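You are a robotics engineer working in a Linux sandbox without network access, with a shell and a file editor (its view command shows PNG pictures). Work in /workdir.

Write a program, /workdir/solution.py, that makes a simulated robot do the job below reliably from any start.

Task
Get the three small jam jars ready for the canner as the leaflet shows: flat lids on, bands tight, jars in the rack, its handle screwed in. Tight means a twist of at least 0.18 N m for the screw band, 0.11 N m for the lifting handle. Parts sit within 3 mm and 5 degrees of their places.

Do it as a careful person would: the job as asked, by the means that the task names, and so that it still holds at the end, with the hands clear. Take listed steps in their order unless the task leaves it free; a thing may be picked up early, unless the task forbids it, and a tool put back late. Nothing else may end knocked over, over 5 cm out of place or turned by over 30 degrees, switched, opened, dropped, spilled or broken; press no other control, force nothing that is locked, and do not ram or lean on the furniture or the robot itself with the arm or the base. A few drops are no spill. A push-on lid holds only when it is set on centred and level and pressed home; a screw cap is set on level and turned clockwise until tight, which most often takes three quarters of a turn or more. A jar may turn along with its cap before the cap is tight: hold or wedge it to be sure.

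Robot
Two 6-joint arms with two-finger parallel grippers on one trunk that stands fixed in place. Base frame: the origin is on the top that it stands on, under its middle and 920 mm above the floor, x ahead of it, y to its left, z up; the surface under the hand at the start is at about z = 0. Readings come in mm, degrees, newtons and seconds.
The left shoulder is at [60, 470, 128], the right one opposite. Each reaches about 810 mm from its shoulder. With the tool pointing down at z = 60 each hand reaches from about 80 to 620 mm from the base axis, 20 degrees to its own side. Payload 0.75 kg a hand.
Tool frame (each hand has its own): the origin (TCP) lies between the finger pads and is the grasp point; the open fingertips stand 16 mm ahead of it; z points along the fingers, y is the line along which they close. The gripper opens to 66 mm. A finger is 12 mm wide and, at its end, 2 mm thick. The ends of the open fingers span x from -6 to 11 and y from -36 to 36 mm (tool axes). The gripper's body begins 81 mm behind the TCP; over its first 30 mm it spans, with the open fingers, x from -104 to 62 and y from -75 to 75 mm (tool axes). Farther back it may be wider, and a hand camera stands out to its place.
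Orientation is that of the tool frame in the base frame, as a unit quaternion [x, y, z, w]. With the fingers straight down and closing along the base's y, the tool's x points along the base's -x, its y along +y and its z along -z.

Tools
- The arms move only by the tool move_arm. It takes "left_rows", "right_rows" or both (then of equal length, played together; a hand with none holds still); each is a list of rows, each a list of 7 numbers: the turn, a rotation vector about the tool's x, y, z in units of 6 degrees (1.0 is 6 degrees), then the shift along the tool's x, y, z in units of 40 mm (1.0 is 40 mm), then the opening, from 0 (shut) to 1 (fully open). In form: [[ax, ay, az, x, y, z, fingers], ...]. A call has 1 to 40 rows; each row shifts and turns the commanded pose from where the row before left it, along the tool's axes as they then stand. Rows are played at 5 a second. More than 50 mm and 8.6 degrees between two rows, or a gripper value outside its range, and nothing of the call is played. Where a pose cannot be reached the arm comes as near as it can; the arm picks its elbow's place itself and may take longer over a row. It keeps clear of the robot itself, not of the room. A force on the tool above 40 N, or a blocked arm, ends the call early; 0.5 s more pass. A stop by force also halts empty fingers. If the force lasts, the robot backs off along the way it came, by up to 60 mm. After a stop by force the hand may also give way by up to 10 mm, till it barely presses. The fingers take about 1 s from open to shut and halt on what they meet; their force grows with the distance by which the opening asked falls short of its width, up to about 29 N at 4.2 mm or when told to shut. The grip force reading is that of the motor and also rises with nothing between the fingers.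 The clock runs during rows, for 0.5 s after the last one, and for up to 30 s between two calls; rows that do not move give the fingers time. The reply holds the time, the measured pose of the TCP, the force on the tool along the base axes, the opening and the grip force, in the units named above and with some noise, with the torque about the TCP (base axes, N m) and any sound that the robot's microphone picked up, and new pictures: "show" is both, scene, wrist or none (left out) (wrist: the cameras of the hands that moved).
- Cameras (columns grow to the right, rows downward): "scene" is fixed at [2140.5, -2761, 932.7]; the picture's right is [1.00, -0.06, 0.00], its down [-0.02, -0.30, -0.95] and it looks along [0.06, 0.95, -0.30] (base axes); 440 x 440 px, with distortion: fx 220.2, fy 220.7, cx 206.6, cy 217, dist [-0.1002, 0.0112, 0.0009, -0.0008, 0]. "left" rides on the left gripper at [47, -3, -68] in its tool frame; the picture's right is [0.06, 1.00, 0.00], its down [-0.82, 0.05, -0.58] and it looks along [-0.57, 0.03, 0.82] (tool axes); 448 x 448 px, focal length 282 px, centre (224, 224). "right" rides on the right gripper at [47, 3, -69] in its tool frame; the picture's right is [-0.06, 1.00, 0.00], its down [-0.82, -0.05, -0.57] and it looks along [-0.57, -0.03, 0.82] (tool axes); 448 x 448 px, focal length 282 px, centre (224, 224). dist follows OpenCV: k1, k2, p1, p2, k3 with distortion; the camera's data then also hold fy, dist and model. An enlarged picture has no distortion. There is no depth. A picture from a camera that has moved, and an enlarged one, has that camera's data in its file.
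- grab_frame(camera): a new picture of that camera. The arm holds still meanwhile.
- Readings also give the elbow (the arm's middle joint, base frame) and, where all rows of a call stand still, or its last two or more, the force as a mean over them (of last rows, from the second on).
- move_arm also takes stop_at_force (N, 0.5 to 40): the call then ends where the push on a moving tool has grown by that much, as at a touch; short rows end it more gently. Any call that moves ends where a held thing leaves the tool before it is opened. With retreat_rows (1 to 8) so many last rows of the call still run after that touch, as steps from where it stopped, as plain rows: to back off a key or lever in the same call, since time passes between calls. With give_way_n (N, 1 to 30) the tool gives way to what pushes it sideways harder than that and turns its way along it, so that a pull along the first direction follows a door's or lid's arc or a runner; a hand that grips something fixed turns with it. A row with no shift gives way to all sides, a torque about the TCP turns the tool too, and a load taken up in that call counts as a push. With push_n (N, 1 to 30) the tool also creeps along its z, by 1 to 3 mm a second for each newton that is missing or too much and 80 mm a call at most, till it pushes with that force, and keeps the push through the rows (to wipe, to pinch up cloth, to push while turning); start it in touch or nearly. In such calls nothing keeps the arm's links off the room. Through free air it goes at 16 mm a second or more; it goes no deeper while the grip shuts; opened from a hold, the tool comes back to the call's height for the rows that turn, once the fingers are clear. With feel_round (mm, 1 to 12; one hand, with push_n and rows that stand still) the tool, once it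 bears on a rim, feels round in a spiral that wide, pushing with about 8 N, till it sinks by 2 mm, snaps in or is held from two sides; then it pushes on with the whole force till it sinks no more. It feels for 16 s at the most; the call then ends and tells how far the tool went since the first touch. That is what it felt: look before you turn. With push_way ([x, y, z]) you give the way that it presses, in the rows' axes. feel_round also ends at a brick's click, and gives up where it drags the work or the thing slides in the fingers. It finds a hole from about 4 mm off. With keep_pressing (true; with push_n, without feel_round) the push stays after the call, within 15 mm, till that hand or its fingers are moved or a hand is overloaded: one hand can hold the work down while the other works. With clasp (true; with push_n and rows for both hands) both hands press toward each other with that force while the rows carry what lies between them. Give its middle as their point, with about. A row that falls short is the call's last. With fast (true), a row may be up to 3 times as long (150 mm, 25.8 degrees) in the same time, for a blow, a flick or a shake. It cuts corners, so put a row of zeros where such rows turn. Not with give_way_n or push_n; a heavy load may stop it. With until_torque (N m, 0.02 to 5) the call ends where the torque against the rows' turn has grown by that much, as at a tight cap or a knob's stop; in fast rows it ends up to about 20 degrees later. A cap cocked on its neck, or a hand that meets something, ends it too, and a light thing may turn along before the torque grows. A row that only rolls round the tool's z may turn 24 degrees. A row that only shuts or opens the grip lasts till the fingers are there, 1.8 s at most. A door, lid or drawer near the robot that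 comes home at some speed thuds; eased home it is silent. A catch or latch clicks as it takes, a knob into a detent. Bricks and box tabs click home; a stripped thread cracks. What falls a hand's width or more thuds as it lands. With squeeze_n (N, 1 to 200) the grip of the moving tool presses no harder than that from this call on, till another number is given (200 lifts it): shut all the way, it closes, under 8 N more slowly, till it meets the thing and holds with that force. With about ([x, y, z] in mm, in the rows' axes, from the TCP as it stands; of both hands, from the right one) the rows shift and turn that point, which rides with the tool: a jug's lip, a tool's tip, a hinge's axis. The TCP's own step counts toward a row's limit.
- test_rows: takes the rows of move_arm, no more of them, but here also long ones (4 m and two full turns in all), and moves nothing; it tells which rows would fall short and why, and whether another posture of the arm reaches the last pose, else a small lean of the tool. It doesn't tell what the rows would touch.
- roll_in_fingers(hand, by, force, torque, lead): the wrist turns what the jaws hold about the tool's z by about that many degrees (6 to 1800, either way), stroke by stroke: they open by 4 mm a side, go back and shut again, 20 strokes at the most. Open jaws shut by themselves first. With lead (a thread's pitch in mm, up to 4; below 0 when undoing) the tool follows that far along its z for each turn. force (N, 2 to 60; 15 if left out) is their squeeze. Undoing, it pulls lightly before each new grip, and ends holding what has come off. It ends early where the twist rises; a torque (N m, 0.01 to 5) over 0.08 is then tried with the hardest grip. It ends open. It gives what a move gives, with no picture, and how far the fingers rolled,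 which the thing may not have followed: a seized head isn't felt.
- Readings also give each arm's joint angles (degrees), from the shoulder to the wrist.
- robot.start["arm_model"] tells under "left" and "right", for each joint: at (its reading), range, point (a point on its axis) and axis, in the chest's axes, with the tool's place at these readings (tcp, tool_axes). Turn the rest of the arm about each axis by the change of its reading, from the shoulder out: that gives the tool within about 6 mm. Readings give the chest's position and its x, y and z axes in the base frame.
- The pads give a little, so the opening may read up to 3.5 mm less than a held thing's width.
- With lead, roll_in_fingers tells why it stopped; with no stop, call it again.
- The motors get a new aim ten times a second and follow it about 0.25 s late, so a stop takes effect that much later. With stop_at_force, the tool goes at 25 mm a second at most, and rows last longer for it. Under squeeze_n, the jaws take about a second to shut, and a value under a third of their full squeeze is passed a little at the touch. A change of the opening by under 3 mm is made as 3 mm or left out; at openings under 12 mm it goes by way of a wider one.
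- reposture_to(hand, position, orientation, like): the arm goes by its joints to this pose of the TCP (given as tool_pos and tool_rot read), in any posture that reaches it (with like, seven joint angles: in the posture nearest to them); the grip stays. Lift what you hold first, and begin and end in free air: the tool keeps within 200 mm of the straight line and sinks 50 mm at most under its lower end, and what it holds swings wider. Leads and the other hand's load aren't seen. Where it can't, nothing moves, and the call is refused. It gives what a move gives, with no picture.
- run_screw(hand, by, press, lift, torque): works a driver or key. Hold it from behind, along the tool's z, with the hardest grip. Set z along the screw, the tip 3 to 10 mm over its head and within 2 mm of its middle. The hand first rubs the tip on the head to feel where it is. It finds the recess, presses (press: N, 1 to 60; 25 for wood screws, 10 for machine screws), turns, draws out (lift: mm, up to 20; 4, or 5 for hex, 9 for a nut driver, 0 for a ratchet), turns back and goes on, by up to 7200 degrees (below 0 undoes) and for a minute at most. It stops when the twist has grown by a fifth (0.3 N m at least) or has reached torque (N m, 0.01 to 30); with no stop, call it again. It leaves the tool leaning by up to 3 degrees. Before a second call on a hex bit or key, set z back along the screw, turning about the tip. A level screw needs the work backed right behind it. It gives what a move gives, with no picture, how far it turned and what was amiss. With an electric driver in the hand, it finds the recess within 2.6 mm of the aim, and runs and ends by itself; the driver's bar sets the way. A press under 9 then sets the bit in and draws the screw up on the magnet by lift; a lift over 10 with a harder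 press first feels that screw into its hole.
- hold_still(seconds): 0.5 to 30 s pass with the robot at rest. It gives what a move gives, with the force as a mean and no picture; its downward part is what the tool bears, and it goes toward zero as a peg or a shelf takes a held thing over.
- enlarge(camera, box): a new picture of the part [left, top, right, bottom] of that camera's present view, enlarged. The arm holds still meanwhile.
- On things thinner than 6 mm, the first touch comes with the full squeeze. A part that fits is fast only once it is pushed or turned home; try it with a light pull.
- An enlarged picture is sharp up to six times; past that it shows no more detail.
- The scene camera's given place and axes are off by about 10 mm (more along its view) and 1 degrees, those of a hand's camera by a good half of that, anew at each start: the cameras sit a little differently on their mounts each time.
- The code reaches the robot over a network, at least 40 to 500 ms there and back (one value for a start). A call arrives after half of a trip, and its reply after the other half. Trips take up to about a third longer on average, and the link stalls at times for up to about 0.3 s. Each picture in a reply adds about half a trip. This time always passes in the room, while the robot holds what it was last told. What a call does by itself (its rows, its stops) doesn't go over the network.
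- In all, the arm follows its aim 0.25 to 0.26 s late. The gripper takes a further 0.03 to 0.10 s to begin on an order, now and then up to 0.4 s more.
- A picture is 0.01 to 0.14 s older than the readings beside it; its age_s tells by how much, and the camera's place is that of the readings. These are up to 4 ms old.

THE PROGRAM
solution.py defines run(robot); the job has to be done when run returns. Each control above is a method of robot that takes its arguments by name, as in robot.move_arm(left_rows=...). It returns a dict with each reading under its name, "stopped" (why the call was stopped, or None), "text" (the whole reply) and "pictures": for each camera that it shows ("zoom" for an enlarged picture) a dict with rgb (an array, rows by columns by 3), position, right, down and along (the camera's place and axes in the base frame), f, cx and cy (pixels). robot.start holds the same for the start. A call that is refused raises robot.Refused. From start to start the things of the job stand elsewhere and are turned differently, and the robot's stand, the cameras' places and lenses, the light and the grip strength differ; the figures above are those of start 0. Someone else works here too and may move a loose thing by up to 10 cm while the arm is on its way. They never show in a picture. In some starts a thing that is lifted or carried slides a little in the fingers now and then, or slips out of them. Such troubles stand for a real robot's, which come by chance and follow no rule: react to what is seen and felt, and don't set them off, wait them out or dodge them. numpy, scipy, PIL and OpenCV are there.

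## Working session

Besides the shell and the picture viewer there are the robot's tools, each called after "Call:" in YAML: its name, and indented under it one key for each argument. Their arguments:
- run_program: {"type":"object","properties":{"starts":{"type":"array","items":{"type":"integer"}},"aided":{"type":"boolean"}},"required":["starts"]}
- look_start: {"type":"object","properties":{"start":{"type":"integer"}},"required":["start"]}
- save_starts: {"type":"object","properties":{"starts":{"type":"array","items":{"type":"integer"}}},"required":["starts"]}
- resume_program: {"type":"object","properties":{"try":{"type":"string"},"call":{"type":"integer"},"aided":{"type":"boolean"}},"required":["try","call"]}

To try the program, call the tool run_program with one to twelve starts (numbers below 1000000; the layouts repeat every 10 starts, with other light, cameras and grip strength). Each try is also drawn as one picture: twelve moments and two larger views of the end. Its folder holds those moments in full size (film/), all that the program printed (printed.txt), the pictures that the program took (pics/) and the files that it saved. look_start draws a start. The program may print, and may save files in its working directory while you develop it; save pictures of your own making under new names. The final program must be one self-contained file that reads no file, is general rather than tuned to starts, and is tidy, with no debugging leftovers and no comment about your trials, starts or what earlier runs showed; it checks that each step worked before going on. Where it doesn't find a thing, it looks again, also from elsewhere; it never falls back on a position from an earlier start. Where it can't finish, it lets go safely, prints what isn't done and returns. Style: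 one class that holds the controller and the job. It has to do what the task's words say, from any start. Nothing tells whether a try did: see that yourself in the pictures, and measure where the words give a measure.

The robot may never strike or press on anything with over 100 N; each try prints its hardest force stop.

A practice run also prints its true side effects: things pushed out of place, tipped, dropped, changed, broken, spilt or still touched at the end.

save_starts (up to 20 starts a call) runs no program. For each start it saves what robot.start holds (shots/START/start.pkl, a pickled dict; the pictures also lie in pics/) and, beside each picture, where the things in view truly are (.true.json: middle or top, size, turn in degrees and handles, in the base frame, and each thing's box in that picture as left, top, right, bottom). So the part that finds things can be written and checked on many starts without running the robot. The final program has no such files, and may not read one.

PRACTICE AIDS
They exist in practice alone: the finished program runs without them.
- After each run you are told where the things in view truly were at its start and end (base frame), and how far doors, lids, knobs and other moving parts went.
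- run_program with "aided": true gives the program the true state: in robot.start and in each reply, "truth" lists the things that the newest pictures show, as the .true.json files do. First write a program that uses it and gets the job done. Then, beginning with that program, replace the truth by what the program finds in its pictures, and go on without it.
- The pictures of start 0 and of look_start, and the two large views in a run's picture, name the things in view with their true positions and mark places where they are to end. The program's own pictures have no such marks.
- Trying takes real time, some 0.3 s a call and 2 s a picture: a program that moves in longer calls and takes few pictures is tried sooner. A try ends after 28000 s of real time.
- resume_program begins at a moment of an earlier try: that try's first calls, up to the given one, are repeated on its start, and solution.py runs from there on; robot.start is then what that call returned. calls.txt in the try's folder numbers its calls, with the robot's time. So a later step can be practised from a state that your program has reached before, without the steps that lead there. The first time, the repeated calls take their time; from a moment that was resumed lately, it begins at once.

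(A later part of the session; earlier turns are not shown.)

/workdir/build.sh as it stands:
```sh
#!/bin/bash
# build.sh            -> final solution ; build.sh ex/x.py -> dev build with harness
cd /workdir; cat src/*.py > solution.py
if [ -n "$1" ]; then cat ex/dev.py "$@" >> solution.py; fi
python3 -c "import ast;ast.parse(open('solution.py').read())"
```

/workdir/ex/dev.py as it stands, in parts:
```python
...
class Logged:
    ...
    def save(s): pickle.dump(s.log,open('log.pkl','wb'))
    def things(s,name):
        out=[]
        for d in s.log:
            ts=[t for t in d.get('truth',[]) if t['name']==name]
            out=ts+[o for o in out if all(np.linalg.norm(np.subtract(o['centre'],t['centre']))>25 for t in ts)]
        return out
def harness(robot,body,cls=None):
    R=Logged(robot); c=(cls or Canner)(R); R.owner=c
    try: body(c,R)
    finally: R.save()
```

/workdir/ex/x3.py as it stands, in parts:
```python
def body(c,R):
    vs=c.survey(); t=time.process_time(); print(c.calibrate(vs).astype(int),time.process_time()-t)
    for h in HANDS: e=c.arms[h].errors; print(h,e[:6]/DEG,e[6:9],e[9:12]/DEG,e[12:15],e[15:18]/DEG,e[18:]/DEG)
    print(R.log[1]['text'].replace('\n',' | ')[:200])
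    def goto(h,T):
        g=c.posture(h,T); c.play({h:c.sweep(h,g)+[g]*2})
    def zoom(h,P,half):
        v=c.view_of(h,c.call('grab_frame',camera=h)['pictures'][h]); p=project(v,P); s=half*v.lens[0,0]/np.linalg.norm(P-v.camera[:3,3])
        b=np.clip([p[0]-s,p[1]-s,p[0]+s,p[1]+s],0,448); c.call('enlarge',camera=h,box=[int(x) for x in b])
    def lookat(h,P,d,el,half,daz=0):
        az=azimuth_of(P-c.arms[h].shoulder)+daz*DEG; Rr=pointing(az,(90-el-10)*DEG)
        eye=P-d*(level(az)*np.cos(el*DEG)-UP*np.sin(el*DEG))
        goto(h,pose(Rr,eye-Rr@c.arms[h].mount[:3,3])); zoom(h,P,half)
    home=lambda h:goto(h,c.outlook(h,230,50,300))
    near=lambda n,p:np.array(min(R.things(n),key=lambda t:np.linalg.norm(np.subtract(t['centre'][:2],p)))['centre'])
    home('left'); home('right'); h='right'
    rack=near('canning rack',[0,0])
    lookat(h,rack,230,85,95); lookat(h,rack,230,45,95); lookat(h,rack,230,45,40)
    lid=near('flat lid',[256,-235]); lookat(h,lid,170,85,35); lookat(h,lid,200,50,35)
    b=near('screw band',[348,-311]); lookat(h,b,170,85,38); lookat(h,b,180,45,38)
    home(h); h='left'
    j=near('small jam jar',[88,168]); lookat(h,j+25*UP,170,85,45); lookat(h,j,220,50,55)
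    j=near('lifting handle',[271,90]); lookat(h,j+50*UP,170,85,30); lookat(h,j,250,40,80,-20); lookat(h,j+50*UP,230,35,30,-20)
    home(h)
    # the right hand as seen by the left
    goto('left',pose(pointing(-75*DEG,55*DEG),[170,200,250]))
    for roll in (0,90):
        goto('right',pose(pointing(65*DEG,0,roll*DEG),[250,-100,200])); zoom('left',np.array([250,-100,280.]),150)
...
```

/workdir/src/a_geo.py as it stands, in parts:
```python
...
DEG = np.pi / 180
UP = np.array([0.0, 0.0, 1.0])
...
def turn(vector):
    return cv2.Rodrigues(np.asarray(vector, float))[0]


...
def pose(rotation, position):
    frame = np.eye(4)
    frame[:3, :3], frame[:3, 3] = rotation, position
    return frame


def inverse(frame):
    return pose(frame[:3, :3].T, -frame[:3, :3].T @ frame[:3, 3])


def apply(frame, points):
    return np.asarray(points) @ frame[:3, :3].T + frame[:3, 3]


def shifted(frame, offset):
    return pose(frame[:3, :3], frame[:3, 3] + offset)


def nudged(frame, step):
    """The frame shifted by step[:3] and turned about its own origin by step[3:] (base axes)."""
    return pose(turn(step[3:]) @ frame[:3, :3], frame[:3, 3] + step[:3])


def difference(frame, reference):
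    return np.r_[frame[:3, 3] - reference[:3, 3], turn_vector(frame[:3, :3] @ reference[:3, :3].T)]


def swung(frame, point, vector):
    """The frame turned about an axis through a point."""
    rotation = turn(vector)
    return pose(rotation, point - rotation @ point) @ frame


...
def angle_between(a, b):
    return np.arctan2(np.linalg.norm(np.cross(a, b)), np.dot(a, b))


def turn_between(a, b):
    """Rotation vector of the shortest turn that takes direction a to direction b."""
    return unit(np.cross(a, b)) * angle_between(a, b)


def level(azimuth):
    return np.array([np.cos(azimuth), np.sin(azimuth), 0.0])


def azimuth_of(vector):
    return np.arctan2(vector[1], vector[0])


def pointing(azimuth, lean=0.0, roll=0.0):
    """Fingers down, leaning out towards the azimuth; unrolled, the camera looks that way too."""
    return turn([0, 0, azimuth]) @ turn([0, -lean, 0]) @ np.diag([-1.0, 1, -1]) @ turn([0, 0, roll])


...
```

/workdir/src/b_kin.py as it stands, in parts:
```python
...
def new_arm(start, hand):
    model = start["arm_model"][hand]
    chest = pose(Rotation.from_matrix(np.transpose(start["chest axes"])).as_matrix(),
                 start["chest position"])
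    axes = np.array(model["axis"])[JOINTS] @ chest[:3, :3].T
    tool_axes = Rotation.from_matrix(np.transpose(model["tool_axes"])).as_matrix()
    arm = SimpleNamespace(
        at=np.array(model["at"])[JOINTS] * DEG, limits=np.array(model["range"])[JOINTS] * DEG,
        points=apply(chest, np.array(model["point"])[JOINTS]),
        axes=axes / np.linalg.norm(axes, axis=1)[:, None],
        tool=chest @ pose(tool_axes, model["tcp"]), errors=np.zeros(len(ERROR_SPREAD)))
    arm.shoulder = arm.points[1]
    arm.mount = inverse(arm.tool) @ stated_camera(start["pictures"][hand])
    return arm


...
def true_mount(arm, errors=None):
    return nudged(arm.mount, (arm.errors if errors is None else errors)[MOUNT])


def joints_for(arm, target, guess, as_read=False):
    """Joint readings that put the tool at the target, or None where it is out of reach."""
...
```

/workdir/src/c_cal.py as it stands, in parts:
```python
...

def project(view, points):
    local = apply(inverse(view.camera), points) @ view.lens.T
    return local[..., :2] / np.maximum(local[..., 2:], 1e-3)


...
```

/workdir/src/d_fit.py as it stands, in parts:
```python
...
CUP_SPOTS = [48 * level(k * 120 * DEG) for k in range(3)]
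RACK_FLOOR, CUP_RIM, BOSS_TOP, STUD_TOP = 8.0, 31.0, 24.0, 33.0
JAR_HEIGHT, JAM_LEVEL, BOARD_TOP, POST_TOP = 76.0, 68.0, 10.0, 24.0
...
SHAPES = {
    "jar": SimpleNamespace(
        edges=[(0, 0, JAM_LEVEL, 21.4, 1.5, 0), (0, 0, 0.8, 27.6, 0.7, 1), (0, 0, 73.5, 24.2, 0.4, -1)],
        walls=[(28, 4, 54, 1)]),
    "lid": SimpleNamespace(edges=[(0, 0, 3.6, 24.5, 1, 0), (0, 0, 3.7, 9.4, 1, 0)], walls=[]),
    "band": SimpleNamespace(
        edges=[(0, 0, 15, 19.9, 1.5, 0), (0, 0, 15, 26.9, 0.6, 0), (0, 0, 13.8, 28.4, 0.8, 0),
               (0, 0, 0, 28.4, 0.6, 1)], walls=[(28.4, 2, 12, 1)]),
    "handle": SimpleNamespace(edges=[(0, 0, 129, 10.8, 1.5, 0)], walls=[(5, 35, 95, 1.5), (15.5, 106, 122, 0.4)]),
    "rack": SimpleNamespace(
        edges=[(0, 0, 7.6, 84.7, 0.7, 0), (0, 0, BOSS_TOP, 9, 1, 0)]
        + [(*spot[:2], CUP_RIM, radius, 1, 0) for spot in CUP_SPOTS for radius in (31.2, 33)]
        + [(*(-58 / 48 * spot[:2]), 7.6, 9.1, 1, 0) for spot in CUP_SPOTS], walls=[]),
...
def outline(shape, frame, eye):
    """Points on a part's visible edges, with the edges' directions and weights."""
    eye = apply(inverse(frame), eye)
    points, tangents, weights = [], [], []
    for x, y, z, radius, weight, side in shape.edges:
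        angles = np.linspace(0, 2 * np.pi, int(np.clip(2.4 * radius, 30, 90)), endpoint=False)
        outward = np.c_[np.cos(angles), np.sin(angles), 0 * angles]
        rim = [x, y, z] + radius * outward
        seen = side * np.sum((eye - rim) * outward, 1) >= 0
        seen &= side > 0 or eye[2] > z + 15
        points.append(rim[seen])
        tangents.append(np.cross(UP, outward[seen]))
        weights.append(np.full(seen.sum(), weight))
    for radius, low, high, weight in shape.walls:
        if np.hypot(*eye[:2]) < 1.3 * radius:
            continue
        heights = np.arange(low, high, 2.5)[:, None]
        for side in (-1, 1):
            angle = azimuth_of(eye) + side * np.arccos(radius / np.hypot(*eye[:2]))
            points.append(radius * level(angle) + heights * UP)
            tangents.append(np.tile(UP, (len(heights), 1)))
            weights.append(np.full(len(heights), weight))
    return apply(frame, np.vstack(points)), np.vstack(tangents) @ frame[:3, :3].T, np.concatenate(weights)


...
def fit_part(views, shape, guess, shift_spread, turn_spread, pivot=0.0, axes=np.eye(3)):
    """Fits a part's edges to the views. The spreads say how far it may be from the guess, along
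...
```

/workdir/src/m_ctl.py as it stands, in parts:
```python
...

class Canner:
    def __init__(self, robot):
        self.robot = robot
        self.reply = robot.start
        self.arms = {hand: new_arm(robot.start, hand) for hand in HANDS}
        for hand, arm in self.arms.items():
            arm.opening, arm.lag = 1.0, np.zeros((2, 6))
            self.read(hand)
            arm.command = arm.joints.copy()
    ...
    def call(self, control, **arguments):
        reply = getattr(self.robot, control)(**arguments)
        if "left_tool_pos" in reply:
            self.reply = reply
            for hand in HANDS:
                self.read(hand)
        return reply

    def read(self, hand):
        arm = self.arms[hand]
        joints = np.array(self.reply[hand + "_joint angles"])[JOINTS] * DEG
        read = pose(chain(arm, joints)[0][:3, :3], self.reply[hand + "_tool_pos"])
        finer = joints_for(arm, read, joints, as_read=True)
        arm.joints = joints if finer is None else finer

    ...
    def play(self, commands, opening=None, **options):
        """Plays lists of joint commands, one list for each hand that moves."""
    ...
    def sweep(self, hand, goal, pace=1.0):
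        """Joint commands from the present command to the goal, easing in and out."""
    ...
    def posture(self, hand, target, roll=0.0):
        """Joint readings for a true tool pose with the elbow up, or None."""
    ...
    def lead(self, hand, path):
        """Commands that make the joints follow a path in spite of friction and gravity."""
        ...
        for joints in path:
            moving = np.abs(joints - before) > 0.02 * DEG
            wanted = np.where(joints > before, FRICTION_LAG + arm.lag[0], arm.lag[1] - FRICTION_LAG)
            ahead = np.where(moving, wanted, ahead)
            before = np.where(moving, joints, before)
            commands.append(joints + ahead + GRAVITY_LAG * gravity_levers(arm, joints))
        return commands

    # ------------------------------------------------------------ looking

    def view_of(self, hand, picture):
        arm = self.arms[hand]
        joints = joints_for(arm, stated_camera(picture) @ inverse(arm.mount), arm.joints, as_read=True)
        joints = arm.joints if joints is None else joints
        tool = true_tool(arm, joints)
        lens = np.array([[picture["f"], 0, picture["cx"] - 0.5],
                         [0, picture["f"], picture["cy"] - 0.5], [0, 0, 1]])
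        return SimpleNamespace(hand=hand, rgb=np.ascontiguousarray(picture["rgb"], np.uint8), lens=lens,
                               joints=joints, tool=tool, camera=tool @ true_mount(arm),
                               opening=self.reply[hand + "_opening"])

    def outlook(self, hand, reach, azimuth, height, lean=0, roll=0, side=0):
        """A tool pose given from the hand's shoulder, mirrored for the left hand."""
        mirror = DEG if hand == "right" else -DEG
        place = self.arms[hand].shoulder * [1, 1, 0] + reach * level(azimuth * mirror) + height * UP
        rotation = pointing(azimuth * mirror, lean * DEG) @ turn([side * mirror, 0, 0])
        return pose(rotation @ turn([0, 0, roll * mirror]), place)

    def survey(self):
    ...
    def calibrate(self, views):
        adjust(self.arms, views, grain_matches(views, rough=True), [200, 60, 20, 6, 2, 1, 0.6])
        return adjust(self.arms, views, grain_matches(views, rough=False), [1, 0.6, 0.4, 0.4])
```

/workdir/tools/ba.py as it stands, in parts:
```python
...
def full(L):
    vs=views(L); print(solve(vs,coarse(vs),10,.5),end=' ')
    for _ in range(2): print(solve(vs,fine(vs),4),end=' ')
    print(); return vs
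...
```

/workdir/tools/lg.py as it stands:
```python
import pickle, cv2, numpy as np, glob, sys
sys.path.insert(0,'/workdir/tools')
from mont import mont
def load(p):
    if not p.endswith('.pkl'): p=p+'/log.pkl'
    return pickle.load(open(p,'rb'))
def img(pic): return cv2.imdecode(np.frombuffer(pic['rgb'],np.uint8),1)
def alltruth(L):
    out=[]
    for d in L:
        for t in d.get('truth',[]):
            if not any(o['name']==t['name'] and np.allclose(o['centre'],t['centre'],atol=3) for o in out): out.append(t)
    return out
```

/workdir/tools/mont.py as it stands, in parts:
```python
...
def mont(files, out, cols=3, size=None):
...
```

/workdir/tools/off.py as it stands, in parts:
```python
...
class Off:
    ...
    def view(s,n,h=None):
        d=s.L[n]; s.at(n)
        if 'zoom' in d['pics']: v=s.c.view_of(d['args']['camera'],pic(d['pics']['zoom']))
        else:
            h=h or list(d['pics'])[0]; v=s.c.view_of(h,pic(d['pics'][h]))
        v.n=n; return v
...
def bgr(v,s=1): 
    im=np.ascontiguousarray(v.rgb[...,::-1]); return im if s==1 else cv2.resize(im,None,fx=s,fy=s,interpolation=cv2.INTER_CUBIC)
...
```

View /workdir/v/a.png

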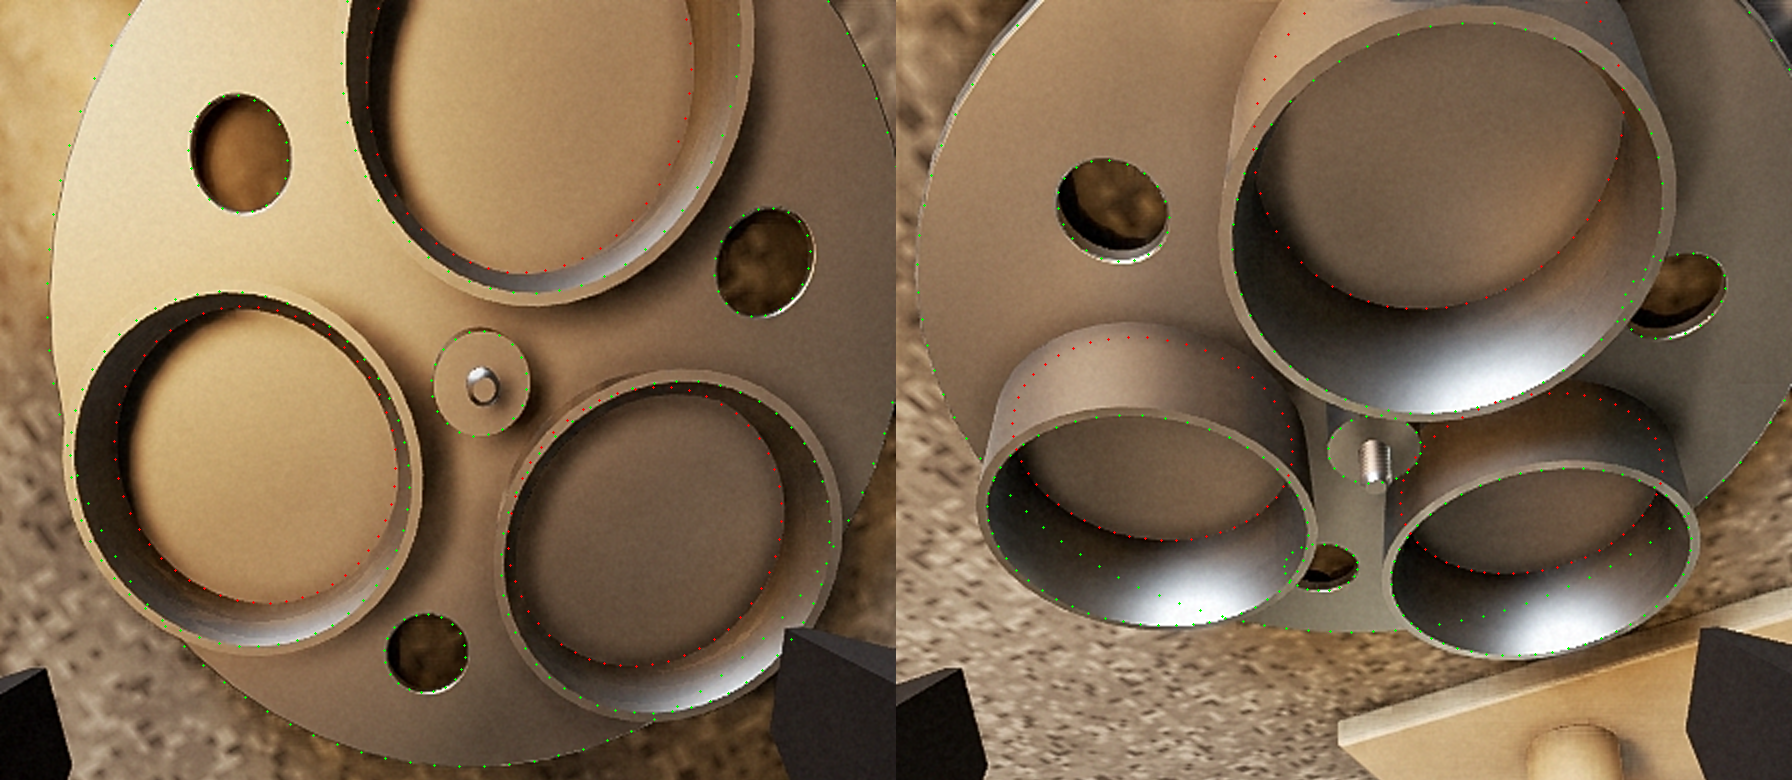

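```bash
cd /workdir; python3 - <<'E'
s=open('src/d_fit.py').read()
s=s.replace("8.0, 31.0, 24.0, 33.0","8.0, 30.0, 24.0, 33.0").replace("for radius in (31.2, 33)]","for radius in (32, 34)]\n        + [(*spot[:2], RACK_FLOOR, 29, 0.7, -1) for spot in CUP_SPOTS]")
s=s.replace("""            points.append(radius * level(angle) + heights * UP)
            tangents.append(np.tile(UP, (len(heights), 1)))
            weights.append(np.full(len(heights), weight))""","""            edge = radius * level(angle) + heights * UP
            if shape.knob and radius < 10:
                sight = (edge - eye) / np.linalg.norm(edge - eye, axis=1)[:, None]
                edge = edge[np.linalg.norm(np.cross(shape.knob * UP - eye, sight), axis=1) > 19]
            points.append(edge)
            tangents.append(np.tile(UP, (len(edge), 1)))
            weights.append(np.full(len(edge), weight))""")
s=s.replace("walls=[(28, 4, 54, 1)])","walls=[(28, 4, 54, 1)], knob=0)").replace("walls=[])","walls=[], knob=0)").replace("walls=[(28.4, 2, 12, 1)])","walls=[(28.4, 2, 12, 1)], knob=0)").replace("(15.5, 106, 122, 0.4)])","(15.5, 106, 122, 0.4)], knob=114)")
s=s.replace("[(0, 0, 3.6, 24.5, 1, 0), (0, 0, 3.7, 9.4, 1, 0)]","[(0, 0, 3.8, 24.6, 1, 0), (0, 0, 4, 9.4, 1, 0)]")
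open('src/d_fit.py','w').write(s)
s=open('src/m_ctl.py').read()
s=s.replace("    # ------------------------------------------------------------ looking",'''    def follow(self, hand, frames, rest=1, **options):
        """Takes the true tool through these poses, one a row."""
        arm = self.arms[hand]
        path = [arm.joints]
        for frame in frames:
            path.append(joints_for(arm, frame, path[-1]))
            if path[-1] is None:
                raise Setback("a pose is out of reach")
        commands = self.lead(hand, path[1:])
        reply = self.play({hand: commands + commands[-1:] * rest}, **options)
        if not reply["stopped"] and not options.keys() & {"stop_at_force", "push_n"}:
            moved = arm.joints - path[0]
            miss = np.clip(path[-1] - arm.joints, -0.4 * DEG, 0.4 * DEG)
            for way, sign in enumerate((1, -1)):
                asked = sign * (path[-1] - path[-2]) > 0.02 * DEG
                arm.lag[way] += np.where(asked & (sign * moved > -0.02 * DEG), 0.5 * miss, 0)
            arm.lag = np.clip(arm.lag, -0.8 * DEG, 0.8 * DEG)
        return reply

    def glide(self, hand, target, step=12.0, **options):
        """A straight move that slows down towards its end."""
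        start = self.tool(hand)
        change = difference(target, start)
        count = int(np.ceil(1.5 * max(np.linalg.norm(change[:3]) / step,
                                      np.linalg.norm(change[3:]) / (5 * DEG), 0.5)))
        shares = np.sin(np.linspace(0, np.pi / 2, count + 1)[1:])
        return self.follow(hand, [nudged(start, change * share) for share in shares], **options)

    def settle(self, hand, target, tolerance=0.6, point=(0, 0, 0)):
        """Corrects until the given point of the tool rests at its place in the target pose."""
        for _ in range(7):
            tool = self.tool(hand)
            miss = np.linalg.norm((apply(tool, point) - apply(target, point)) * [1, 1, 0.5])
            if miss < tolerance and angle_between(tool[:3, 2], target[:3, 2]) < 0.8 * DEG:
                break
            self.glide(hand, target)
        return miss

    def grip(self, hand, opening, rows=4, **options):
        arm = self.arms[hand]
        self.play({hand: [arm.command] * rows}, opening=opening, **options)
        return self.reply[hand + "_opening"]

    # ------------------------------------------------------------ looking

    def look(self, hand, point=None, radius=0.0):
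        """A new view from the hand; enlarged round a point if one is given."""
        if point is None:
            return self.view_of(hand, self.call("grab_frame", camera=hand)["pictures"][hand])
        arm = self.arms[hand]
        whole = SimpleNamespace(camera=self.tool(hand) @ true_mount(arm), lens=arm.lens)
        spots = project(whole, point + radius * np.vstack([np.eye(3), -np.eye(3)]) @ whole.camera[:3, :3].T)
        half = np.clip(np.ptp(spots, axis=0).max() / 2, 40, arm.frame_size / 2)
        middle = np.clip(spots.mean(0), half, arm.frame_size - half)
        box = np.r_[middle - half, middle + half].astype(int).tolist()
        return self.view_of(hand, self.call("enlarge", camera=hand, box=box)["pictures"]["zoom"])
''')
s=s.replace('''        lens = np.array([[picture["f"], 0, picture["cx"] - 0.5],
                         [0, picture["f"], picture["cy"] - 0.5], [0, 0, 1]])
''','').replace("lens=lens,","lens=lens_of(picture),")
s=s.replace("class Canner:",'''class Setback(Exception):
    """A step did not go as planned."""


class Canner:''')
open('src/m_ctl.py','w').write(s)
s=open('src/c_cal.py').read()
s=s.replace("def project(view",'''def lens_of(picture):
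    return np.array([[picture["f"], 0, picture["cx"] - 0.5], [0, picture["f"], picture["cy"] - 0.5], [0, 0, 1]])


def project(view''',1)
open('src/c_cal.py','w').write(s)
s=open('src/b_kin.py').read()
s=s.replace('''    return arm
''','''    arm.lens, arm.frame_size = lens_of(start["pictures"][hand]), len(start["pictures"][hand]["rgb"])
    return arm
''',1)
open('src/b_kin.py','w').write(s)
E
cat > ex/h.py <<'E'
class X:
    def __init__(s,c,R): s.c=c; s.R=R
    def near(s,n,p): return min(s.R.things(n),key=lambda t:np.linalg.norm(np.subtract(t['centre'][:2],p[:2])))
    def goto(s,h,T,**k):
        g=s.c.posture(h,T); assert g is not None,'unreachable'
        return s.c.play({h:s.c.sweep(h,g)+[g]},**k)
    def home(s,h): s.goto(h,s.c.outlook(h,230,50,300))
    def az(s,h,P): return azimuth_of(P-s.c.arms[h].shoulder)
    def lookat(s,h,P,d,el,rad,daz=0):
        az=s.az(h,P)+daz*DEG; Rr=pointing(az,(90-el-15)*DEG)
        eye=P-d*(level(az)*np.cos(el*DEG)-UP*np.sin(el*DEG))
        s.goto(h,pose(Rr,eye-Rr@s.c.arms[h].mount[:3,3])); return s.c.look(h,P,rad)
    def locate(s,h,kind,name,p,z,piv,rad,d=230):
        t=s.near(name,p); G=pose(turn([0,0,(t['yaw']+90)*DEG]),[*t['centre'][:2],z]); P=apply(G,piv*UP)
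        vs=[s.lookat(h,P,d,80,rad),s.lookat(h,P,d+20,60,rad,15)]
        F,sc=fit_part(vs,SHAPES[kind],G,[5,5,1],[.003,.003,.03 if kind=='rack' else 0],piv); print(kind,F[:3,3],F[:3,3]-G[:3,3],round(sc,2)); return F
    def state(s,h,txt=''):
        r=s.c.reply; T=s.c.tool(h); a=s.c.arms[h]
        print('[%d] %s'%(len(s.R.log)-1,txt),T[:3,3],'ax',T[:2,2]/DEG,'F',r[h+'_ft_force'],'M',r[h+'_moment'],'op',r[h+'_opening'],r[h+'_grip_force'],'roll %.1f lag %.1f'%(a.joints[5]/DEG,(a.command-a.joints)[5]/DEG))
    def truth(s,h,P,names=('rack','jar','lid','band','handle'),r=30):
        s.c.look(h)
        print('     truth',[(t['name'].split()[-1],t['centre'],t['yaw'],t['tilt']) for t in s.R.truth if t['name'].split()[-1] in names and (np.linalg.norm(np.subtract(t['centre'][:2],P[:2]))<r or t['name']=='canning rack')])
    def pick(s,h,kind,F,gz,piv,rad,roll=0,lean=0,up=90):
        c=s.c; P=apply(F,gz*UP); T=pose(pointing(s.az(h,P),lean*DEG,roll*DEG),P)
        s.goto(h,shifted(T,(up+20)*UP),opening=66); c.glide(h,shifted(T,45*UP)); m=c.settle(h,shifted(T,45*UP)); c.glide(h,T,8)
        print('  settle %.2f'%m,'after descent',c.tool(h)[:3,3]-P); c.settle(h,T,1); c.grip(h,0,6); s.state(h,'gripped')
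        held=inverse(c.tool(h))@F; c.glide(h,shifted(T,up*UP)); s.state(h,'lifted')
        return s.inhand(h,kind,held,gz,piv,rad)
    def inhand(s,h,kind,held,gz,piv,rad):
        c=s.c; v=c.look(h); G=v.tool@held
        F,sc=fit_part([v],SHAPES[kind],G,[2,1,2],[.02,.08,0],gz if gz<piv else piv,v.tool[:3,:3]); new=inverse(v.tool)@F
        print('  in hand',apply(new,piv*UP),new[:2,2]/DEG,'was',apply(held,piv*UP),held[:2,2]/DEG,round(sc,2)); return new
    def over(s,h,held,P,roll=0,lean=0):
        T=pose(pointing(s.az(h,P),lean*DEG,roll*DEG),[0,0,0]); T=pose(turn(turn_between((T@held)[:3,2],UP)),[0,0,0])@T
        return shifted(T,P-(T@held)[:3,3])
    def place(s,h,held,P,hover,roll=0,lean=0,up=60,past=1.0):
        c=s.c; T=s.over(h,held,P,roll,lean); s.goto(h,shifted(T,up*UP)); c.glide(h,shifted(T,hover*UP)); n=len(s.R.log)
        m=c.settle(h,shifted(T,hover*UP),.5,held[:3,3]); print('  settle %.2f in %d'%(m,len(s.R.log)-n)); s.state(h,'hover')
        c.glide(h,shifted(T,-past*UP),3); s.state(h,'down'); print('  foot off',apply(c.tool(h),held[:3,3])-P); return T
E
cat > ex/x4.py <<'E'
def body(c,R):
    x=X(c,R); c.calibrate(c.survey()); x.home('left'); x.home('right'); h='right'
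    rack=x.locate(h,'rack','canning rack',[150,0],0,20,95,260)
    cups=[apply(rack,p+RACK_FLOOR*UP) for p in CUP_SPOTS]; print(cups); cup=max(cups,key=lambda p:p[0]+p[1])
    jar=x.locate(h,'jar','small jam jar',[327,-220],0,60,55,200)
    held=x.pick(h,'jar',jar,50,68,50,up=110); T=x.place(h,held,cup,28,up=100)
    c.grip(h,66); c.glide(h,shifted(T,100*UP)); x.truth(h,cup); x.home(h); h='left'
    jar=x.locate(h,'jar','small jam jar',cup,8,60,55,200); print('jar-cup',jar[:3,3]-cup)
    lid=x.locate(h,'lid','flat lid',[256,160],24,3,40,190)
    held=x.pick(h,'lid',lid,14,3,40); T=x.place(h,held,apply(jar,76*UP),6,past=0)
    c.grip(h,66); c.glide(h,shifted(T,70*UP)); x.truth(h,cup)
    band=x.locate(h,'band','screw band',[103,284],10,15,45,190)
    held=x.pick(h,'band',band,18,15,45); T=x.place(h,held,apply(jar,67*UP),16,past=0); x.truth(h,cup)
    pickle.dump(dict(errors={k:a.errors for k,a in c.arms.items()},jar=jar,rack=rack,held=held,command={k:a.command for k,a in c.arms.items()},n=len(R.log)-1),open('state.pkl','wb'))
    for k in range(5):
        r=c.call('roll_in_fingers',hand=h,by=120,force=25,torque=0.25,lead=3); x.state(h,'rolled'); print('    ',r['stopped'],[l for l in r['text'].split('\n') if not l.startswith(('left_','right_','chest','time'))]); x.truth(h,cup)
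def run(robot): harness(robot,body)
E
./build.sh ex/h.py ex/x4.py
```

```text
(no output)
```

Call:
run_program:
  starts: [0]
  aided: true

```text
start 0: the program ran to its end; ended at 289 s after 112 calls; force stops 0; side effects: none; picture: runs/009_start0/film.png
truly, at the start (base frame, mm): canning rack middle [157.0, -18.0, 17.0], turned 93.0 degrees; small jam jar middle [327.0, -220.0, 38.0], turned -46.0 degrees; small jam jar middle [20.0, -191.0, 38.0], turned 45.0 degrees; small jam jar middle [158.0, -287.0, 48.0], turned 97.0 degrees; jam board middle [187.0, -243.0, 20.0], turned 97.0 degrees; band board middle [166.0, 200.0, 12.0], turned 96.0 degrees
truly, at the end (base frame, mm): canning rack middle [157.0, -18.0, 17.0], turned 93.0 degrees; small jam jar middle [178.0, 23.0, 46.0], turned -64.0 degrees; flat lid middle [178.0, 24.0, 84.0], turned 43.0 degrees; small jam jar middle [20.0, -191.0, 38.0], turned 45.0 degrees; small jam jar middle [158.0, -287.0, 48.0], turned 97.0 degrees; flat lid middle [87.0, 142.0, 26.0], turned 96.0 degrees; screw band middle [178.0, 23.0, 84.0], turned 86.0 degrees; lifting handle middle [145.0, -188.0, 75.0], turned 97.0 degrees; band board middle [166.0, 200.0, 12.0], turned 96.0 degrees; jam board middle [187.0, -243.0, 20.0], turned 97.0 degrees; canning rack leaflet middle [-184.0, 146.0, 133.0], turned 91.0 degrees
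.34  0.3 ] was [-0.03 -0.12  2.97] [-0.55  0.15] 0.71
  settle 0.61 in 7
[100] hover [174.28  24.26 108.99] ax [ 0.36 -0.37] F [-0.2, 5.8, -1.2] M [-0.18, -0.11, -0.02] op 55.1 28.9 roll 0.4 lag 0.4
[101] down [174.47  23.61  97.98] ax [ 0.32 -0.59] F [0.0, 2.3, 9.1] M [0.14, 0.21, 0.01] op 55.1 28.6 roll 0.4 lag 0.4
  foot off [-0.06 -0.3   4.31]
     truth [('rack', [157.0, -18.0, 17.0], 93.0, 0), ('jar', [178.0, 25.0, 46.0], -13.0, 0), ('lid', [178.0, 24.0, 84.0], 79.0, 0), ('band', [178.0, 25.0, 88.0], 71.0, 0)]
[103] rolled [173.03  23.65  93.58] ax [ 0.49 -0.27] F [0.3, -0.8, 2.4] M [0.1, 0.0, 0.0] op 66.0 0.1 roll -118.7 lag 119.6
     None ['fingers rolled: 120.0', 'strokes: 2']
     truth [('rack', [157.0, -18.0, 17.0], 93.0, 0), ('jar', [177.0, 24.0, 46.0], -17.0, 0), ('lid', [177.0, 24.0, 84.0], 74.0, 0), ('band', [177.0, 24.0, 86.0], -49.0, 0)]
[105] rolled [177.29  17.91 100.6 ] ax [ 0.28 -0.22] F [-0.2, 3.5, 0.2] M [-0.11, -0.07, 0.04] op 65.5 0.1 roll -118.6 lag 119.5
     None ['fingers rolled: 120.0', 'strokes: 3']
     truth [('rack', [157.0, -18.0, 17.0], 93.0, 0), ('jar', [179.0, 23.0, 46.0], -51.0, 0), ('lid', [178.0, 23.0, 84.0], 40.0, 0), ('band', [179.0, 23.0, 85.0], -167.0, 0)]
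   [107] roll_in_fingers STOPPED the grip shut on nothing
[107] rolled [186.12  16.97 112.25] ax [ 1.62 -0.25] F [4.0, -0.6, 3.8] M [0.18, -0.16, -0.02] op 7.5 23.5 roll -28.8 lag 29.7
     the grip shut on nothing ['fingers rolled: 30.0', 'strokes: 1', 'stopped: the grip shut on nothing']
     truth [('rack', [157.0, -18.0, 17.0], 93.0, 0), ('jar', [174.0, 26.0, 49.0], -71.0, 8), ('lid', [168.0, 27.0, 87.0], 19.0, 8), ('band', [169.0, 28.0, 88.0], 177.0, 8)]
[109] rolled [166.66  17.59 110.68] ax [0.44 0.04] F [-1.2, -5.0, 1.3] M [-0.13, -0.01, -0.01] op 15.1 1.0 roll -147.6 lag 148.4
     None ['fingers rolled: 120.0', 'strokes: 2']
     truth [('rack', [157.0, -18.0, 17.0], 93.0, 0), ('jar', [182.0, 27.0, 49.0], -77.0, 8), ('lid', [187.0, 31.0, 87.0], 11.0, 8), ('band', [186.0, 31.0, 86.0], 58.0, 8)]
   [111] roll_in_fingers STOPPED the grip shut on nothing
[111] rolled [164.6   17.58 110.44] ax [ 0.42 -0.42] F [-0.9, 1.1, -1.3] M [-0.19, -0.09, 0.03] op 0.0 15.8 roll -92.4 lag 93.2
     the grip shut on nothing ['fingers rolled: 0.0', 'strokes: 0', 'stopped: the grip shut on nothing']
     truth [('rack', [157.0, -18.0, 17.0], 93.0, 0), ('jar', [178.0, 23.0, 46.0], -64.0, 0), ('lid', [178.0, 24.0, 84.0], 43.0, 0), ('band', [178.0, 23.0, 84.0], 86.0, 0)]
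```

```bash
cd /workdir
head -n 32 runs/009_start0/printed.txt | cut -c1-220; cd tools; python3 - <<'E'
from off import *
O=Off('runs/009_start0'); ims=[]
for d in O.L[20:]:
    if d['call']=='grab_frame':
        im=bgr(O.view(d['n'])); cv2.putText(im,str(d['n']),(3,14),0,.5,(0,255,255)); ims.append(im[:380])
mont(ims[:8],'../v/a.png',4)
E
```

```text
rack [153.18 -20.19   0.34] [-3.82 -2.19  0.34] 0.66
[array([105.26, -22.8 ,   8.35]), array([179.41, -60.4 ,   8.31]), array([174.89,  22.62,   8.35])]
jar [ 324.26 -220.72   -0.77] [-2.74 -0.72 -0.77] 0.66
  settle 0.89 after descent [-0.33 -0.28 -2.71]
[35] gripped [ 324.22 -221.26   47.91] ax [-0.15 -0.05] F [5.2, 3.9, -0.1] M [-0.14, 0.15, 0.01] op 55.4 28.9 roll -2.3 lag 0.3
[36] lifted [ 322.7  -220.52  156.27] ax [-0.34 -0.58] F [0.8, 0.2, -7.0] M [0.14, -0.18, -0.03] op 55.4 28.5 roll -1.6 lag -0.1
  in hand [  0.14  -0.13 -20.33] [1.32 0.04] was [ -0.61   0.34 -19.32] [-0.07  0.03] 0.66
  settle 0.43 in 6
[45] hover [174.61  22.44  83.2 ] ax [-0.39 -1.35] F [-0.7, -0.3, -6.0] M [0.15, -0.07, 0.0] op 55.4 29.2 roll -1.9 lag 0.4
[46] down [174.84  22.7   56.24] ax [-0.42 -1.45] F [1.0, 3.3, 8.8] M [-0.03, -0.09, 0.07] op 55.4 29.0 roll -1.7 lag 0.3
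  foot off [0.09 0.22 0.21]
     truth [('rack', [157.0, -18.0, 17.0], 93.0, 0), ('jar', [178.0, 25.0, 46.0], -13.0, 0)]
jar [174.81  23.79   8.72] [-3.19 -1.21  0.72] 0.6
jar-cup [-0.08  1.17  0.37]
lid [251.28 159.12  25.6 ] [-4.72 -0.88  1.6 ] 0.39
  settle 0.50 after descent [-0.92  1.16 -1.4 ]
[70] gripped [251.07 159.02  40.26] ax [ 0.01 -0.09] F [2.1, -3.5, 0.5] M [-0.04, -0.02, -0.04] op 47.6 29.0 roll 0.2 lag 0.3
[71] lifted [252.17 159.94 128.94] ax [-0.   -0.11] F [1.0, 0.7, -4.6] M [-0.19, -0.1, 0.02] op 47.6 29.1 roll 0.2 lag 0.2
  in hand [-0.38 -0.23 13.23] [ 0.16 -0.56] was [-0.05  0.23 11.66] [-0.81 -0.01] 0.7
  settle 0.49 in 3
[77] hover [174.59  24.18 106.3 ] ax [-0.8   0.25] F [0.5, 0.9, -4.2] M [-0.19, -0.02, 0.03] op 47.6 28.8 roll -0.1 lag 0.2
[78] down [173.64  25.43 100.46] ax [-0.49  0.23] F [0.7, -1.5, 2.7] M [0.17, 0.16, 0.0] op 47.6 28.6 roll -0.4 lag -0.1
  foot off [-0.91  1.61 -0.49]
     truth [('rack', [157.0, -18.0, 17.0], 93.0, 0), ('jar', [178.0, 25.0, 46.0], -13.0, 0), ('lid', [178.0, 24.0, 84.0], 79.0, 0)]
band [ 99.11 282.63  10.11] [-3.89 -1.37  0.11] 0.48
  settle 0.45 after descent [ 0.19 -0.12  0.29]
[89] gripped [ 99.22 282.64  28.08] ax [ 0.23 -0.29] F [-1.0, 0.5, 11.2] M [0.21, 0.25, -0.04] op 55.1 29.3 roll 0.3 lag -0.3
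[90] lifted [ 99.64 283.7  120.88] ax [ 0.34 -0.79] F [0.6, -0.4, -4.0] M [-0.21, -0.01, -0.01] op 55.1 29.4 roll 0.6 lag -0.0
  in hand [-0.25 -0.23  2.96] [-0.34  0.3 ] was [-0.03 -0.12  2.97] [-0.55  0.15] 0.71
  settle 0.61 in 7
[100] hover [174.28  24.26 108.99] ax [ 0.36 -0.37] F [-0.2, 5.8, -1.2] M [-0.18, -0.11, -0.02] op 55.1 28.9 roll 0.4 lag 0.4
[101] down [174.47  23.61  97.98] ax [ 0.32 -0.59] F [0.0, 2.3, 9.1] M [0.14, 0.21, 0.01] op 55.1 28.6 roll 0.4 lag 0.4
```

View /workdir/v/a.png

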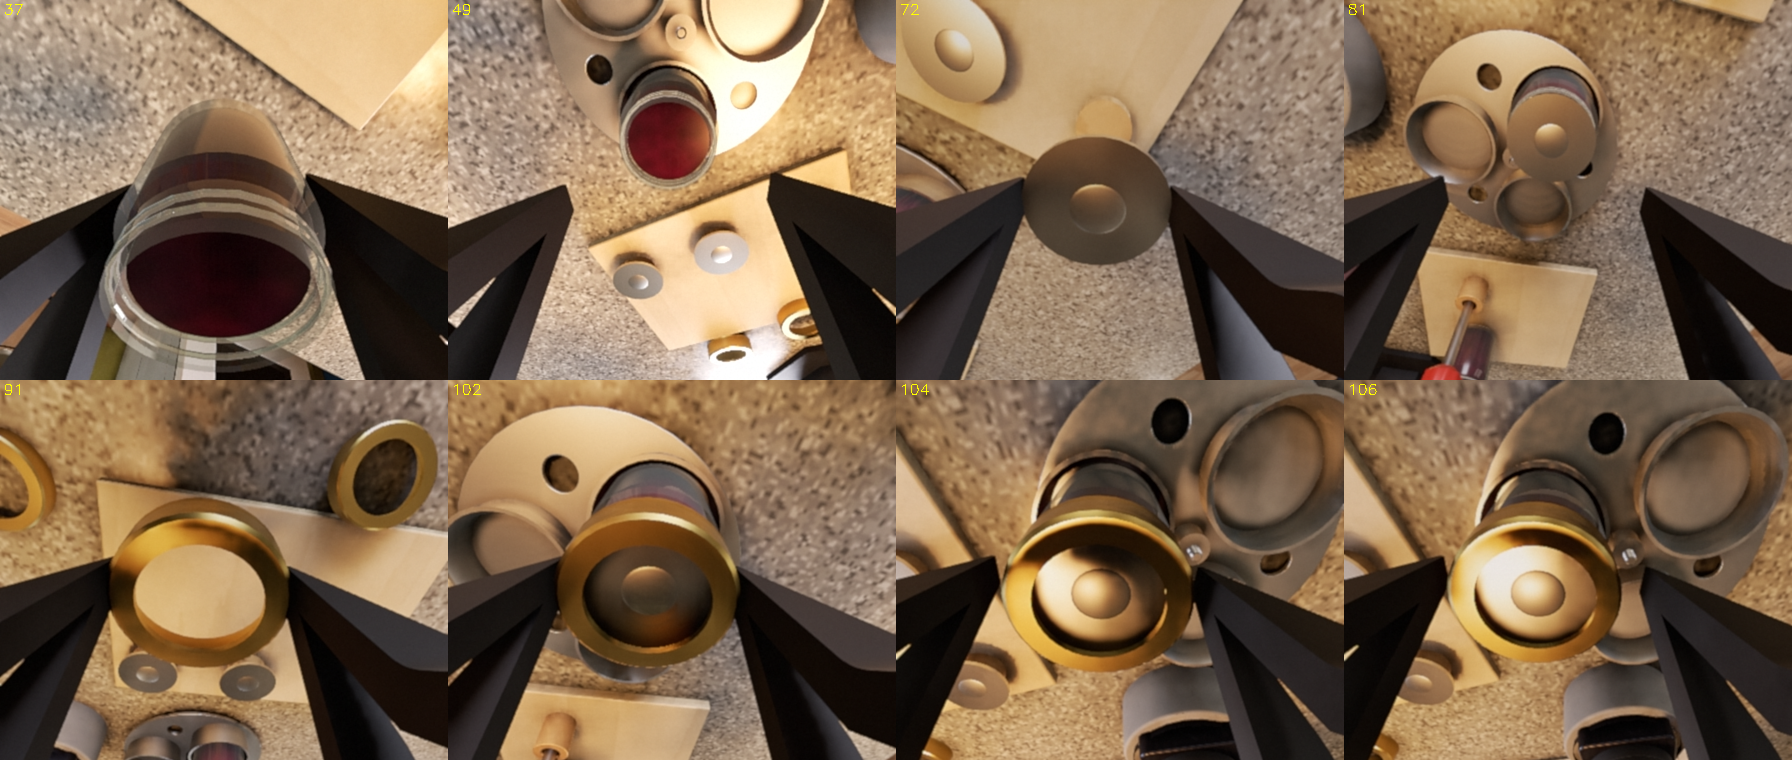

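```bash
cd /workdir
cat >> ex/dev.py <<'E'
def resume(robot,path,n,body):
    L=pickle.load(open('/workdir/runs/'+path+'/log.pkl','rb')); st=dict(L[0])
    st['pictures']={k:dict(p,rgb=cv2.imdecode(np.frombuffer(p['rgb'],np.uint8),1)[...,::-1]) for k,p in L[0]['pics'].items()}
    now=robot.start; R=Logged(robot); R.log=L[:n+1]; R.start=st; c=Canner(R); R.owner=c
    c.reply=now if 'left_tool_pos' in now else [d for d in R.log if 'left_tool_pos' in d][-1]
    for h,a in c.arms.items():
        a.errors=L[n+1]['errors'][h]; a.command=L[n+1]['before'][h]; c.read(h)
        rows=[d['args'][h+'_rows'] for d in R.log if h+'_rows' in d['args']]; a.opening=rows[-1][-1][-1]
    try: body(c,R)
    finally: R.save()
E
cat > ex/x5.py <<'E'
def body(c,R):
    x=X(c,R); h='left'; a=c.arms[h]; cup=np.array([178,24.])
    def tr(): return [(t['name'].split()[-1],t['centre'][2],t['yaw']) for t in R.truth if np.linalg.norm(np.subtract(t['centre'][:2],cup))<15 or t['name']=='canning rack']
    def roll(deg,rate,**k):
        n=int(abs(deg)/rate); return c.play({h:[a.command+np.eye(6)[5]*np.sign(a.axes[5]@a.tool[:3,2])*deg*DEG*(i+1)/n for i in range(n)]},**k)
    def rep(t):
        r=c.reply; T=c.tool(h); print(t,T[:3,3].round(1),'F',r[h+'_ft_force'],'Mz',r[h+'_moment'][2],'lag %.1f'%((a.command-a.joints)[5]/DEG),tr(),(r['stopped'] or '')[:150])
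    for s in range(4):
        for k in range(4):
            a.command=a.command+joints_for(a,shifted(c.tool(h),-.45*UP),a.joints)-a.joints
            r=roll(30,6); rep('turn')
            if abs(r[h+'_moment'][2])>.4: return
        T=c.tool(h); c.grip(h,66); T=swung(T,T[:3,3],120*DEG*UP); c.glide(h,T); c.settle(h,T); c.grip(h,0); 
        a.command=a.command+joints_for(a,shifted(c.tool(h),-(5 if s<2 else 10)*UP),a.joints)-a.joints*1 if 0 else a.command
        c.glide(h,shifted(c.tool(h),-(4 if s<1 else 9)*UP),3); rep('regrip')
def run(robot): resume(robot,'009_start0',102,body)
E
./build.sh ex/h.py ex/x5.py
```

```text
(no output)
```

Call:
resume_program:
  try: "runs/009_start0"
  call: 102
  aided: true

```text
start 0: the program ran to its end; ended at 280 s after 55 calls; force stops 0; side effects: wj band0 is still touched; picture: runs/010_start0/film.png
truly, at the start (base frame, mm): canning rack middle [157.0, -18.0, 17.0], turned 93.0 degrees; small jam jar middle [327.0, -220.0, 38.0], turned -46.0 degrees; small jam jar middle [20.0, -191.0, 38.0], turned 45.0 degrees; small jam jar middle [158.0, -287.0, 48.0], turned 97.0 degrees; jam board middle [187.0, -243.0, 20.0], turned 97.0 degrees; band board middle [166.0, 200.0, 12.0], turned 96.0 degrees
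truly, at the end (base frame, mm): canning rack middle [157.0, -18.0, 17.0], turned 93.0 degrees; small jam jar middle [179.0, 23.0, 46.0], turned -38.0 degrees; flat lid middle [179.0, 23.0, 84.0], turned 53.0 degrees; small jam jar middle [20.0, -191.0, 38.0], turned 45.0 degrees; small jam jar middle [158.0, -287.0, 48.0], turned 97.0 degrees; screw band middle [179.0, 23.0, 82.0], turned -48.0 degrees; lifting handle middle [145.0, -188.0, 75.0], turned 97.0 degrees; band board middle [166.0, 200.0, 12.0], turned 96.0 degrees; jam board middle [187.0, -243.0, 20.0], turned 97.0 degrees; canning rack leaflet middle [-184.0, 146.0, 133.0], turned 91.0 degrees
 ('jar', 46.0, -17.0), ('lid', 85.0, 74.0), ('band', 86.0, -49.0)] 
regrip [173.8  22.   96.3] F [0.1, 1.8, 15.5] Mz -0.06 lag 0.1 [('rack', 17.0, 93.0), ('jar', 46.0, -18.0), ('lid', 84.0, 74.0), ('band', 86.0, -49.0)] 
turn [175.4  21.8  95.8] F [2.2, -1.9, 12.2] Mz 0.08 lag -0.3 [('rack', 17.0, 93.0), ('jar', 46.0, -19.0), ('lid', 84.0, 72.0), ('band', 86.0, -78.0)] 
turn [175.5  21.8  95.4] F [1.0, -2.4, 10.7] Mz 0.08 lag -0.1 [('rack', 17.0, 93.0), ('jar', 46.0, -20.0), ('lid', 84.0, 72.0), ('band', 85.0, -109.0)] 
turn [175.3  21.6  95. ] F [0.4, 1.0, 8.4] Mz 0.08 lag -0.6 [('rack', 17.0, 93.0), ('jar', 46.0, -20.0), ('lid', 84.0, 71.0), ('band', 85.0, -138.0)] 
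turn [175.1  21.4  94.6] F [0.9, -1.9, 8.0] Mz 0.05 lag -0.2 [('rack', 17.0, 93.0), ('jar', 46.0, -20.0), ('lid', 84.0, 71.0), ('band', 85.0, -168.0)] 
regrip [175.9  22.3  91.9] F [0.0, -0.1, 17.0] Mz 0.06 lag 0.1 [('rack', 17.0, 93.0), ('jar', 46.0, -21.0), ('lid', 84.0, 71.0), ('band', 85.0, -170.0)] 
turn [176.4  22.3  91.4] F [-1.4, 7.1, 10.9] Mz 0.07 lag -0.2 [('rack', 17.0, 93.0), ('jar', 46.0, -20.0), ('lid', 84.0, 71.0), ('band', 84.0, 161.0)] 
turn [176.9  22.2  90.7] F [-0.4, 0.7, 11.2] Mz 0.06 lag -0.3 [('rack', 17.0, 93.0), ('jar', 46.0, -20.0), ('lid', 84.0, 71.0), ('band', 84.0, 131.0)] 
turn [177.2  21.9  90.2] F [-1.1, 1.3, 9.1] Mz 0.02 lag -0.5 [('rack', 17.0, 93.0), ('jar', 46.0, -20.0), ('lid', 84.0, 71.0), ('band', 83.0, 101.0)] 
turn [177.3  21.2  89.6] F [0.2, 0.6, 10.2] Mz 0.05 lag -0.4 [('rack', 17.0, 93.0), ('jar', 46.0, -20.0), ('lid', 84.0, 71.0), ('band', 83.0, 71.0)] 
regrip [176.6  20.7  89.6] F [-1.1, 0.4, 18.5] Mz 0.08 lag 0.1 [('rack', 17.0, 93.0), ('jar', 46.0, -20.0), ('lid', 84.0, 71.0), ('band', 83.0, 71.0)] 
turn [176.2  20.4  89.1] F [-1.7, 3.5, 14.9] Mz 0.04 lag -0.6 [('rack', 17.0, 93.0), ('jar', 46.0, -20.0), ('lid', 84.0, 71.0), ('band', 82.0, 41.0)] 
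turn [175.7  20.7  88.6] F [-2.5, 5.7, 13.6] Mz -0.02 lag -0.6 [('rack', 17.0, 93.0), ('jar', 46.0, -20.0), ('lid', 84.0, 71.0), ('band', 82.0, 11.0)] 
turn [175.4  21.2  88.1] F [-3.1, 6.6, 15.3] Mz 0.07 lag -0.5 [('rack', 17.0, 93.0), ('jar', 46.0, -20.0), ('lid', 84.0, 71.0), ('band', 82.0, -19.0)] 
turn [175.7  21.6  87.7] F [-2.2, 4.1, 16.1] Mz 0.14 lag -0.4 [('rack', 17.0, 93.0), ('jar', 46.0, -38.0), ('lid', 84.0, 53.0), ('band', 82.0, -48.0)] 
regrip [175.6  21.1  86.3] F [0.3, 1.4, 17.1] Mz -0.02 lag 0.5 [('rack', 17.0, 93.0), ('jar', 46.0, -38.0), ('lid', 84.0, 53.0), ('band', 82.0, -48.0)]
```

```bash
cd /workdir; d=$(ls -dt runs/*/ | head -1); echo $d; head -n 10 $d/printed.txt | cut -c1-220
```

```text
runs/010_start0/
turn [174.   23.   97.9] F [-0.1, 3.2, 5.3] Mz 0.06 lag -0.4 [('rack', 17.0, 93.0), ('jar', 46.0, -14.0), ('lid', 84.0, 78.0), ('band', 88.0, 41.0)] 
turn [173.6  23.1  97.5] F [0.0, 3.6, 5.9] Mz 0.03 lag -0.3 [('rack', 17.0, 93.0), ('jar', 46.0, -14.0), ('lid', 85.0, 77.0), ('band', 87.0, 11.0)] 
turn [173.5  23.   97. ] F [0.0, 1.8, 6.0] Mz 0.06 lag -0.7 [('rack', 17.0, 93.0), ('jar', 46.0, -15.0), ('lid', 85.0, 77.0), ('band', 87.0, -19.0)] 
turn [173.2  22.8  96.6] F [0.1, -0.8, 5.1] Mz 0.06 lag -0.2 [('rack', 17.0, 93.0), ('jar', 46.0, -17.0), ('lid', 85.0, 74.0), ('band', 86.0, -49.0)] 
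regrip [173.8  22.   96.3] F [0.1, 1.8, 15.5] Mz -0.06 lag 0.1 [('rack', 17.0, 93.0), ('jar', 46.0, -18.0), ('lid', 84.0, 74.0), ('band', 86.0, -49.0)] 
turn [175.4  21.8  95.8] F [2.2, -1.9, 12.2] Mz 0.08 lag -0.3 [('rack', 17.0, 93.0), ('jar', 46.0, -19.0), ('lid', 84.0, 72.0), ('band', 86.0, -78.0)] 
turn [175.5  21.8  95.4] F [1.0, -2.4, 10.7] Mz 0.08 lag -0.1 [('rack', 17.0, 93.0), ('jar', 46.0, -20.0), ('lid', 84.0, 72.0), ('band', 85.0, -109.0)] 
turn [175.3  21.6  95. ] F [0.4, 1.0, 8.4] Mz 0.08 lag -0.6 [('rack', 17.0, 93.0), ('jar', 46.0, -20.0), ('lid', 84.0, 71.0), ('band', 85.0, -138.0)] 
turn [175.1  21.4  94.6] F [0.9, -1.9, 8.0] Mz 0.05 lag -0.2 [('rack', 17.0, 93.0), ('jar', 46.0, -20.0), ('lid', 84.0, 71.0), ('band', 85.0, -168.0)] 
regrip [175.9  22.3  91.9] F [0.0, -0.1, 17.0] Mz 0.06 lag 0.1 [('rack', 17.0, 93.0), ('jar', 46.0, -21.0), ('lid', 84.0, 71.0), ('band', 85.0, -170.0)] 
```

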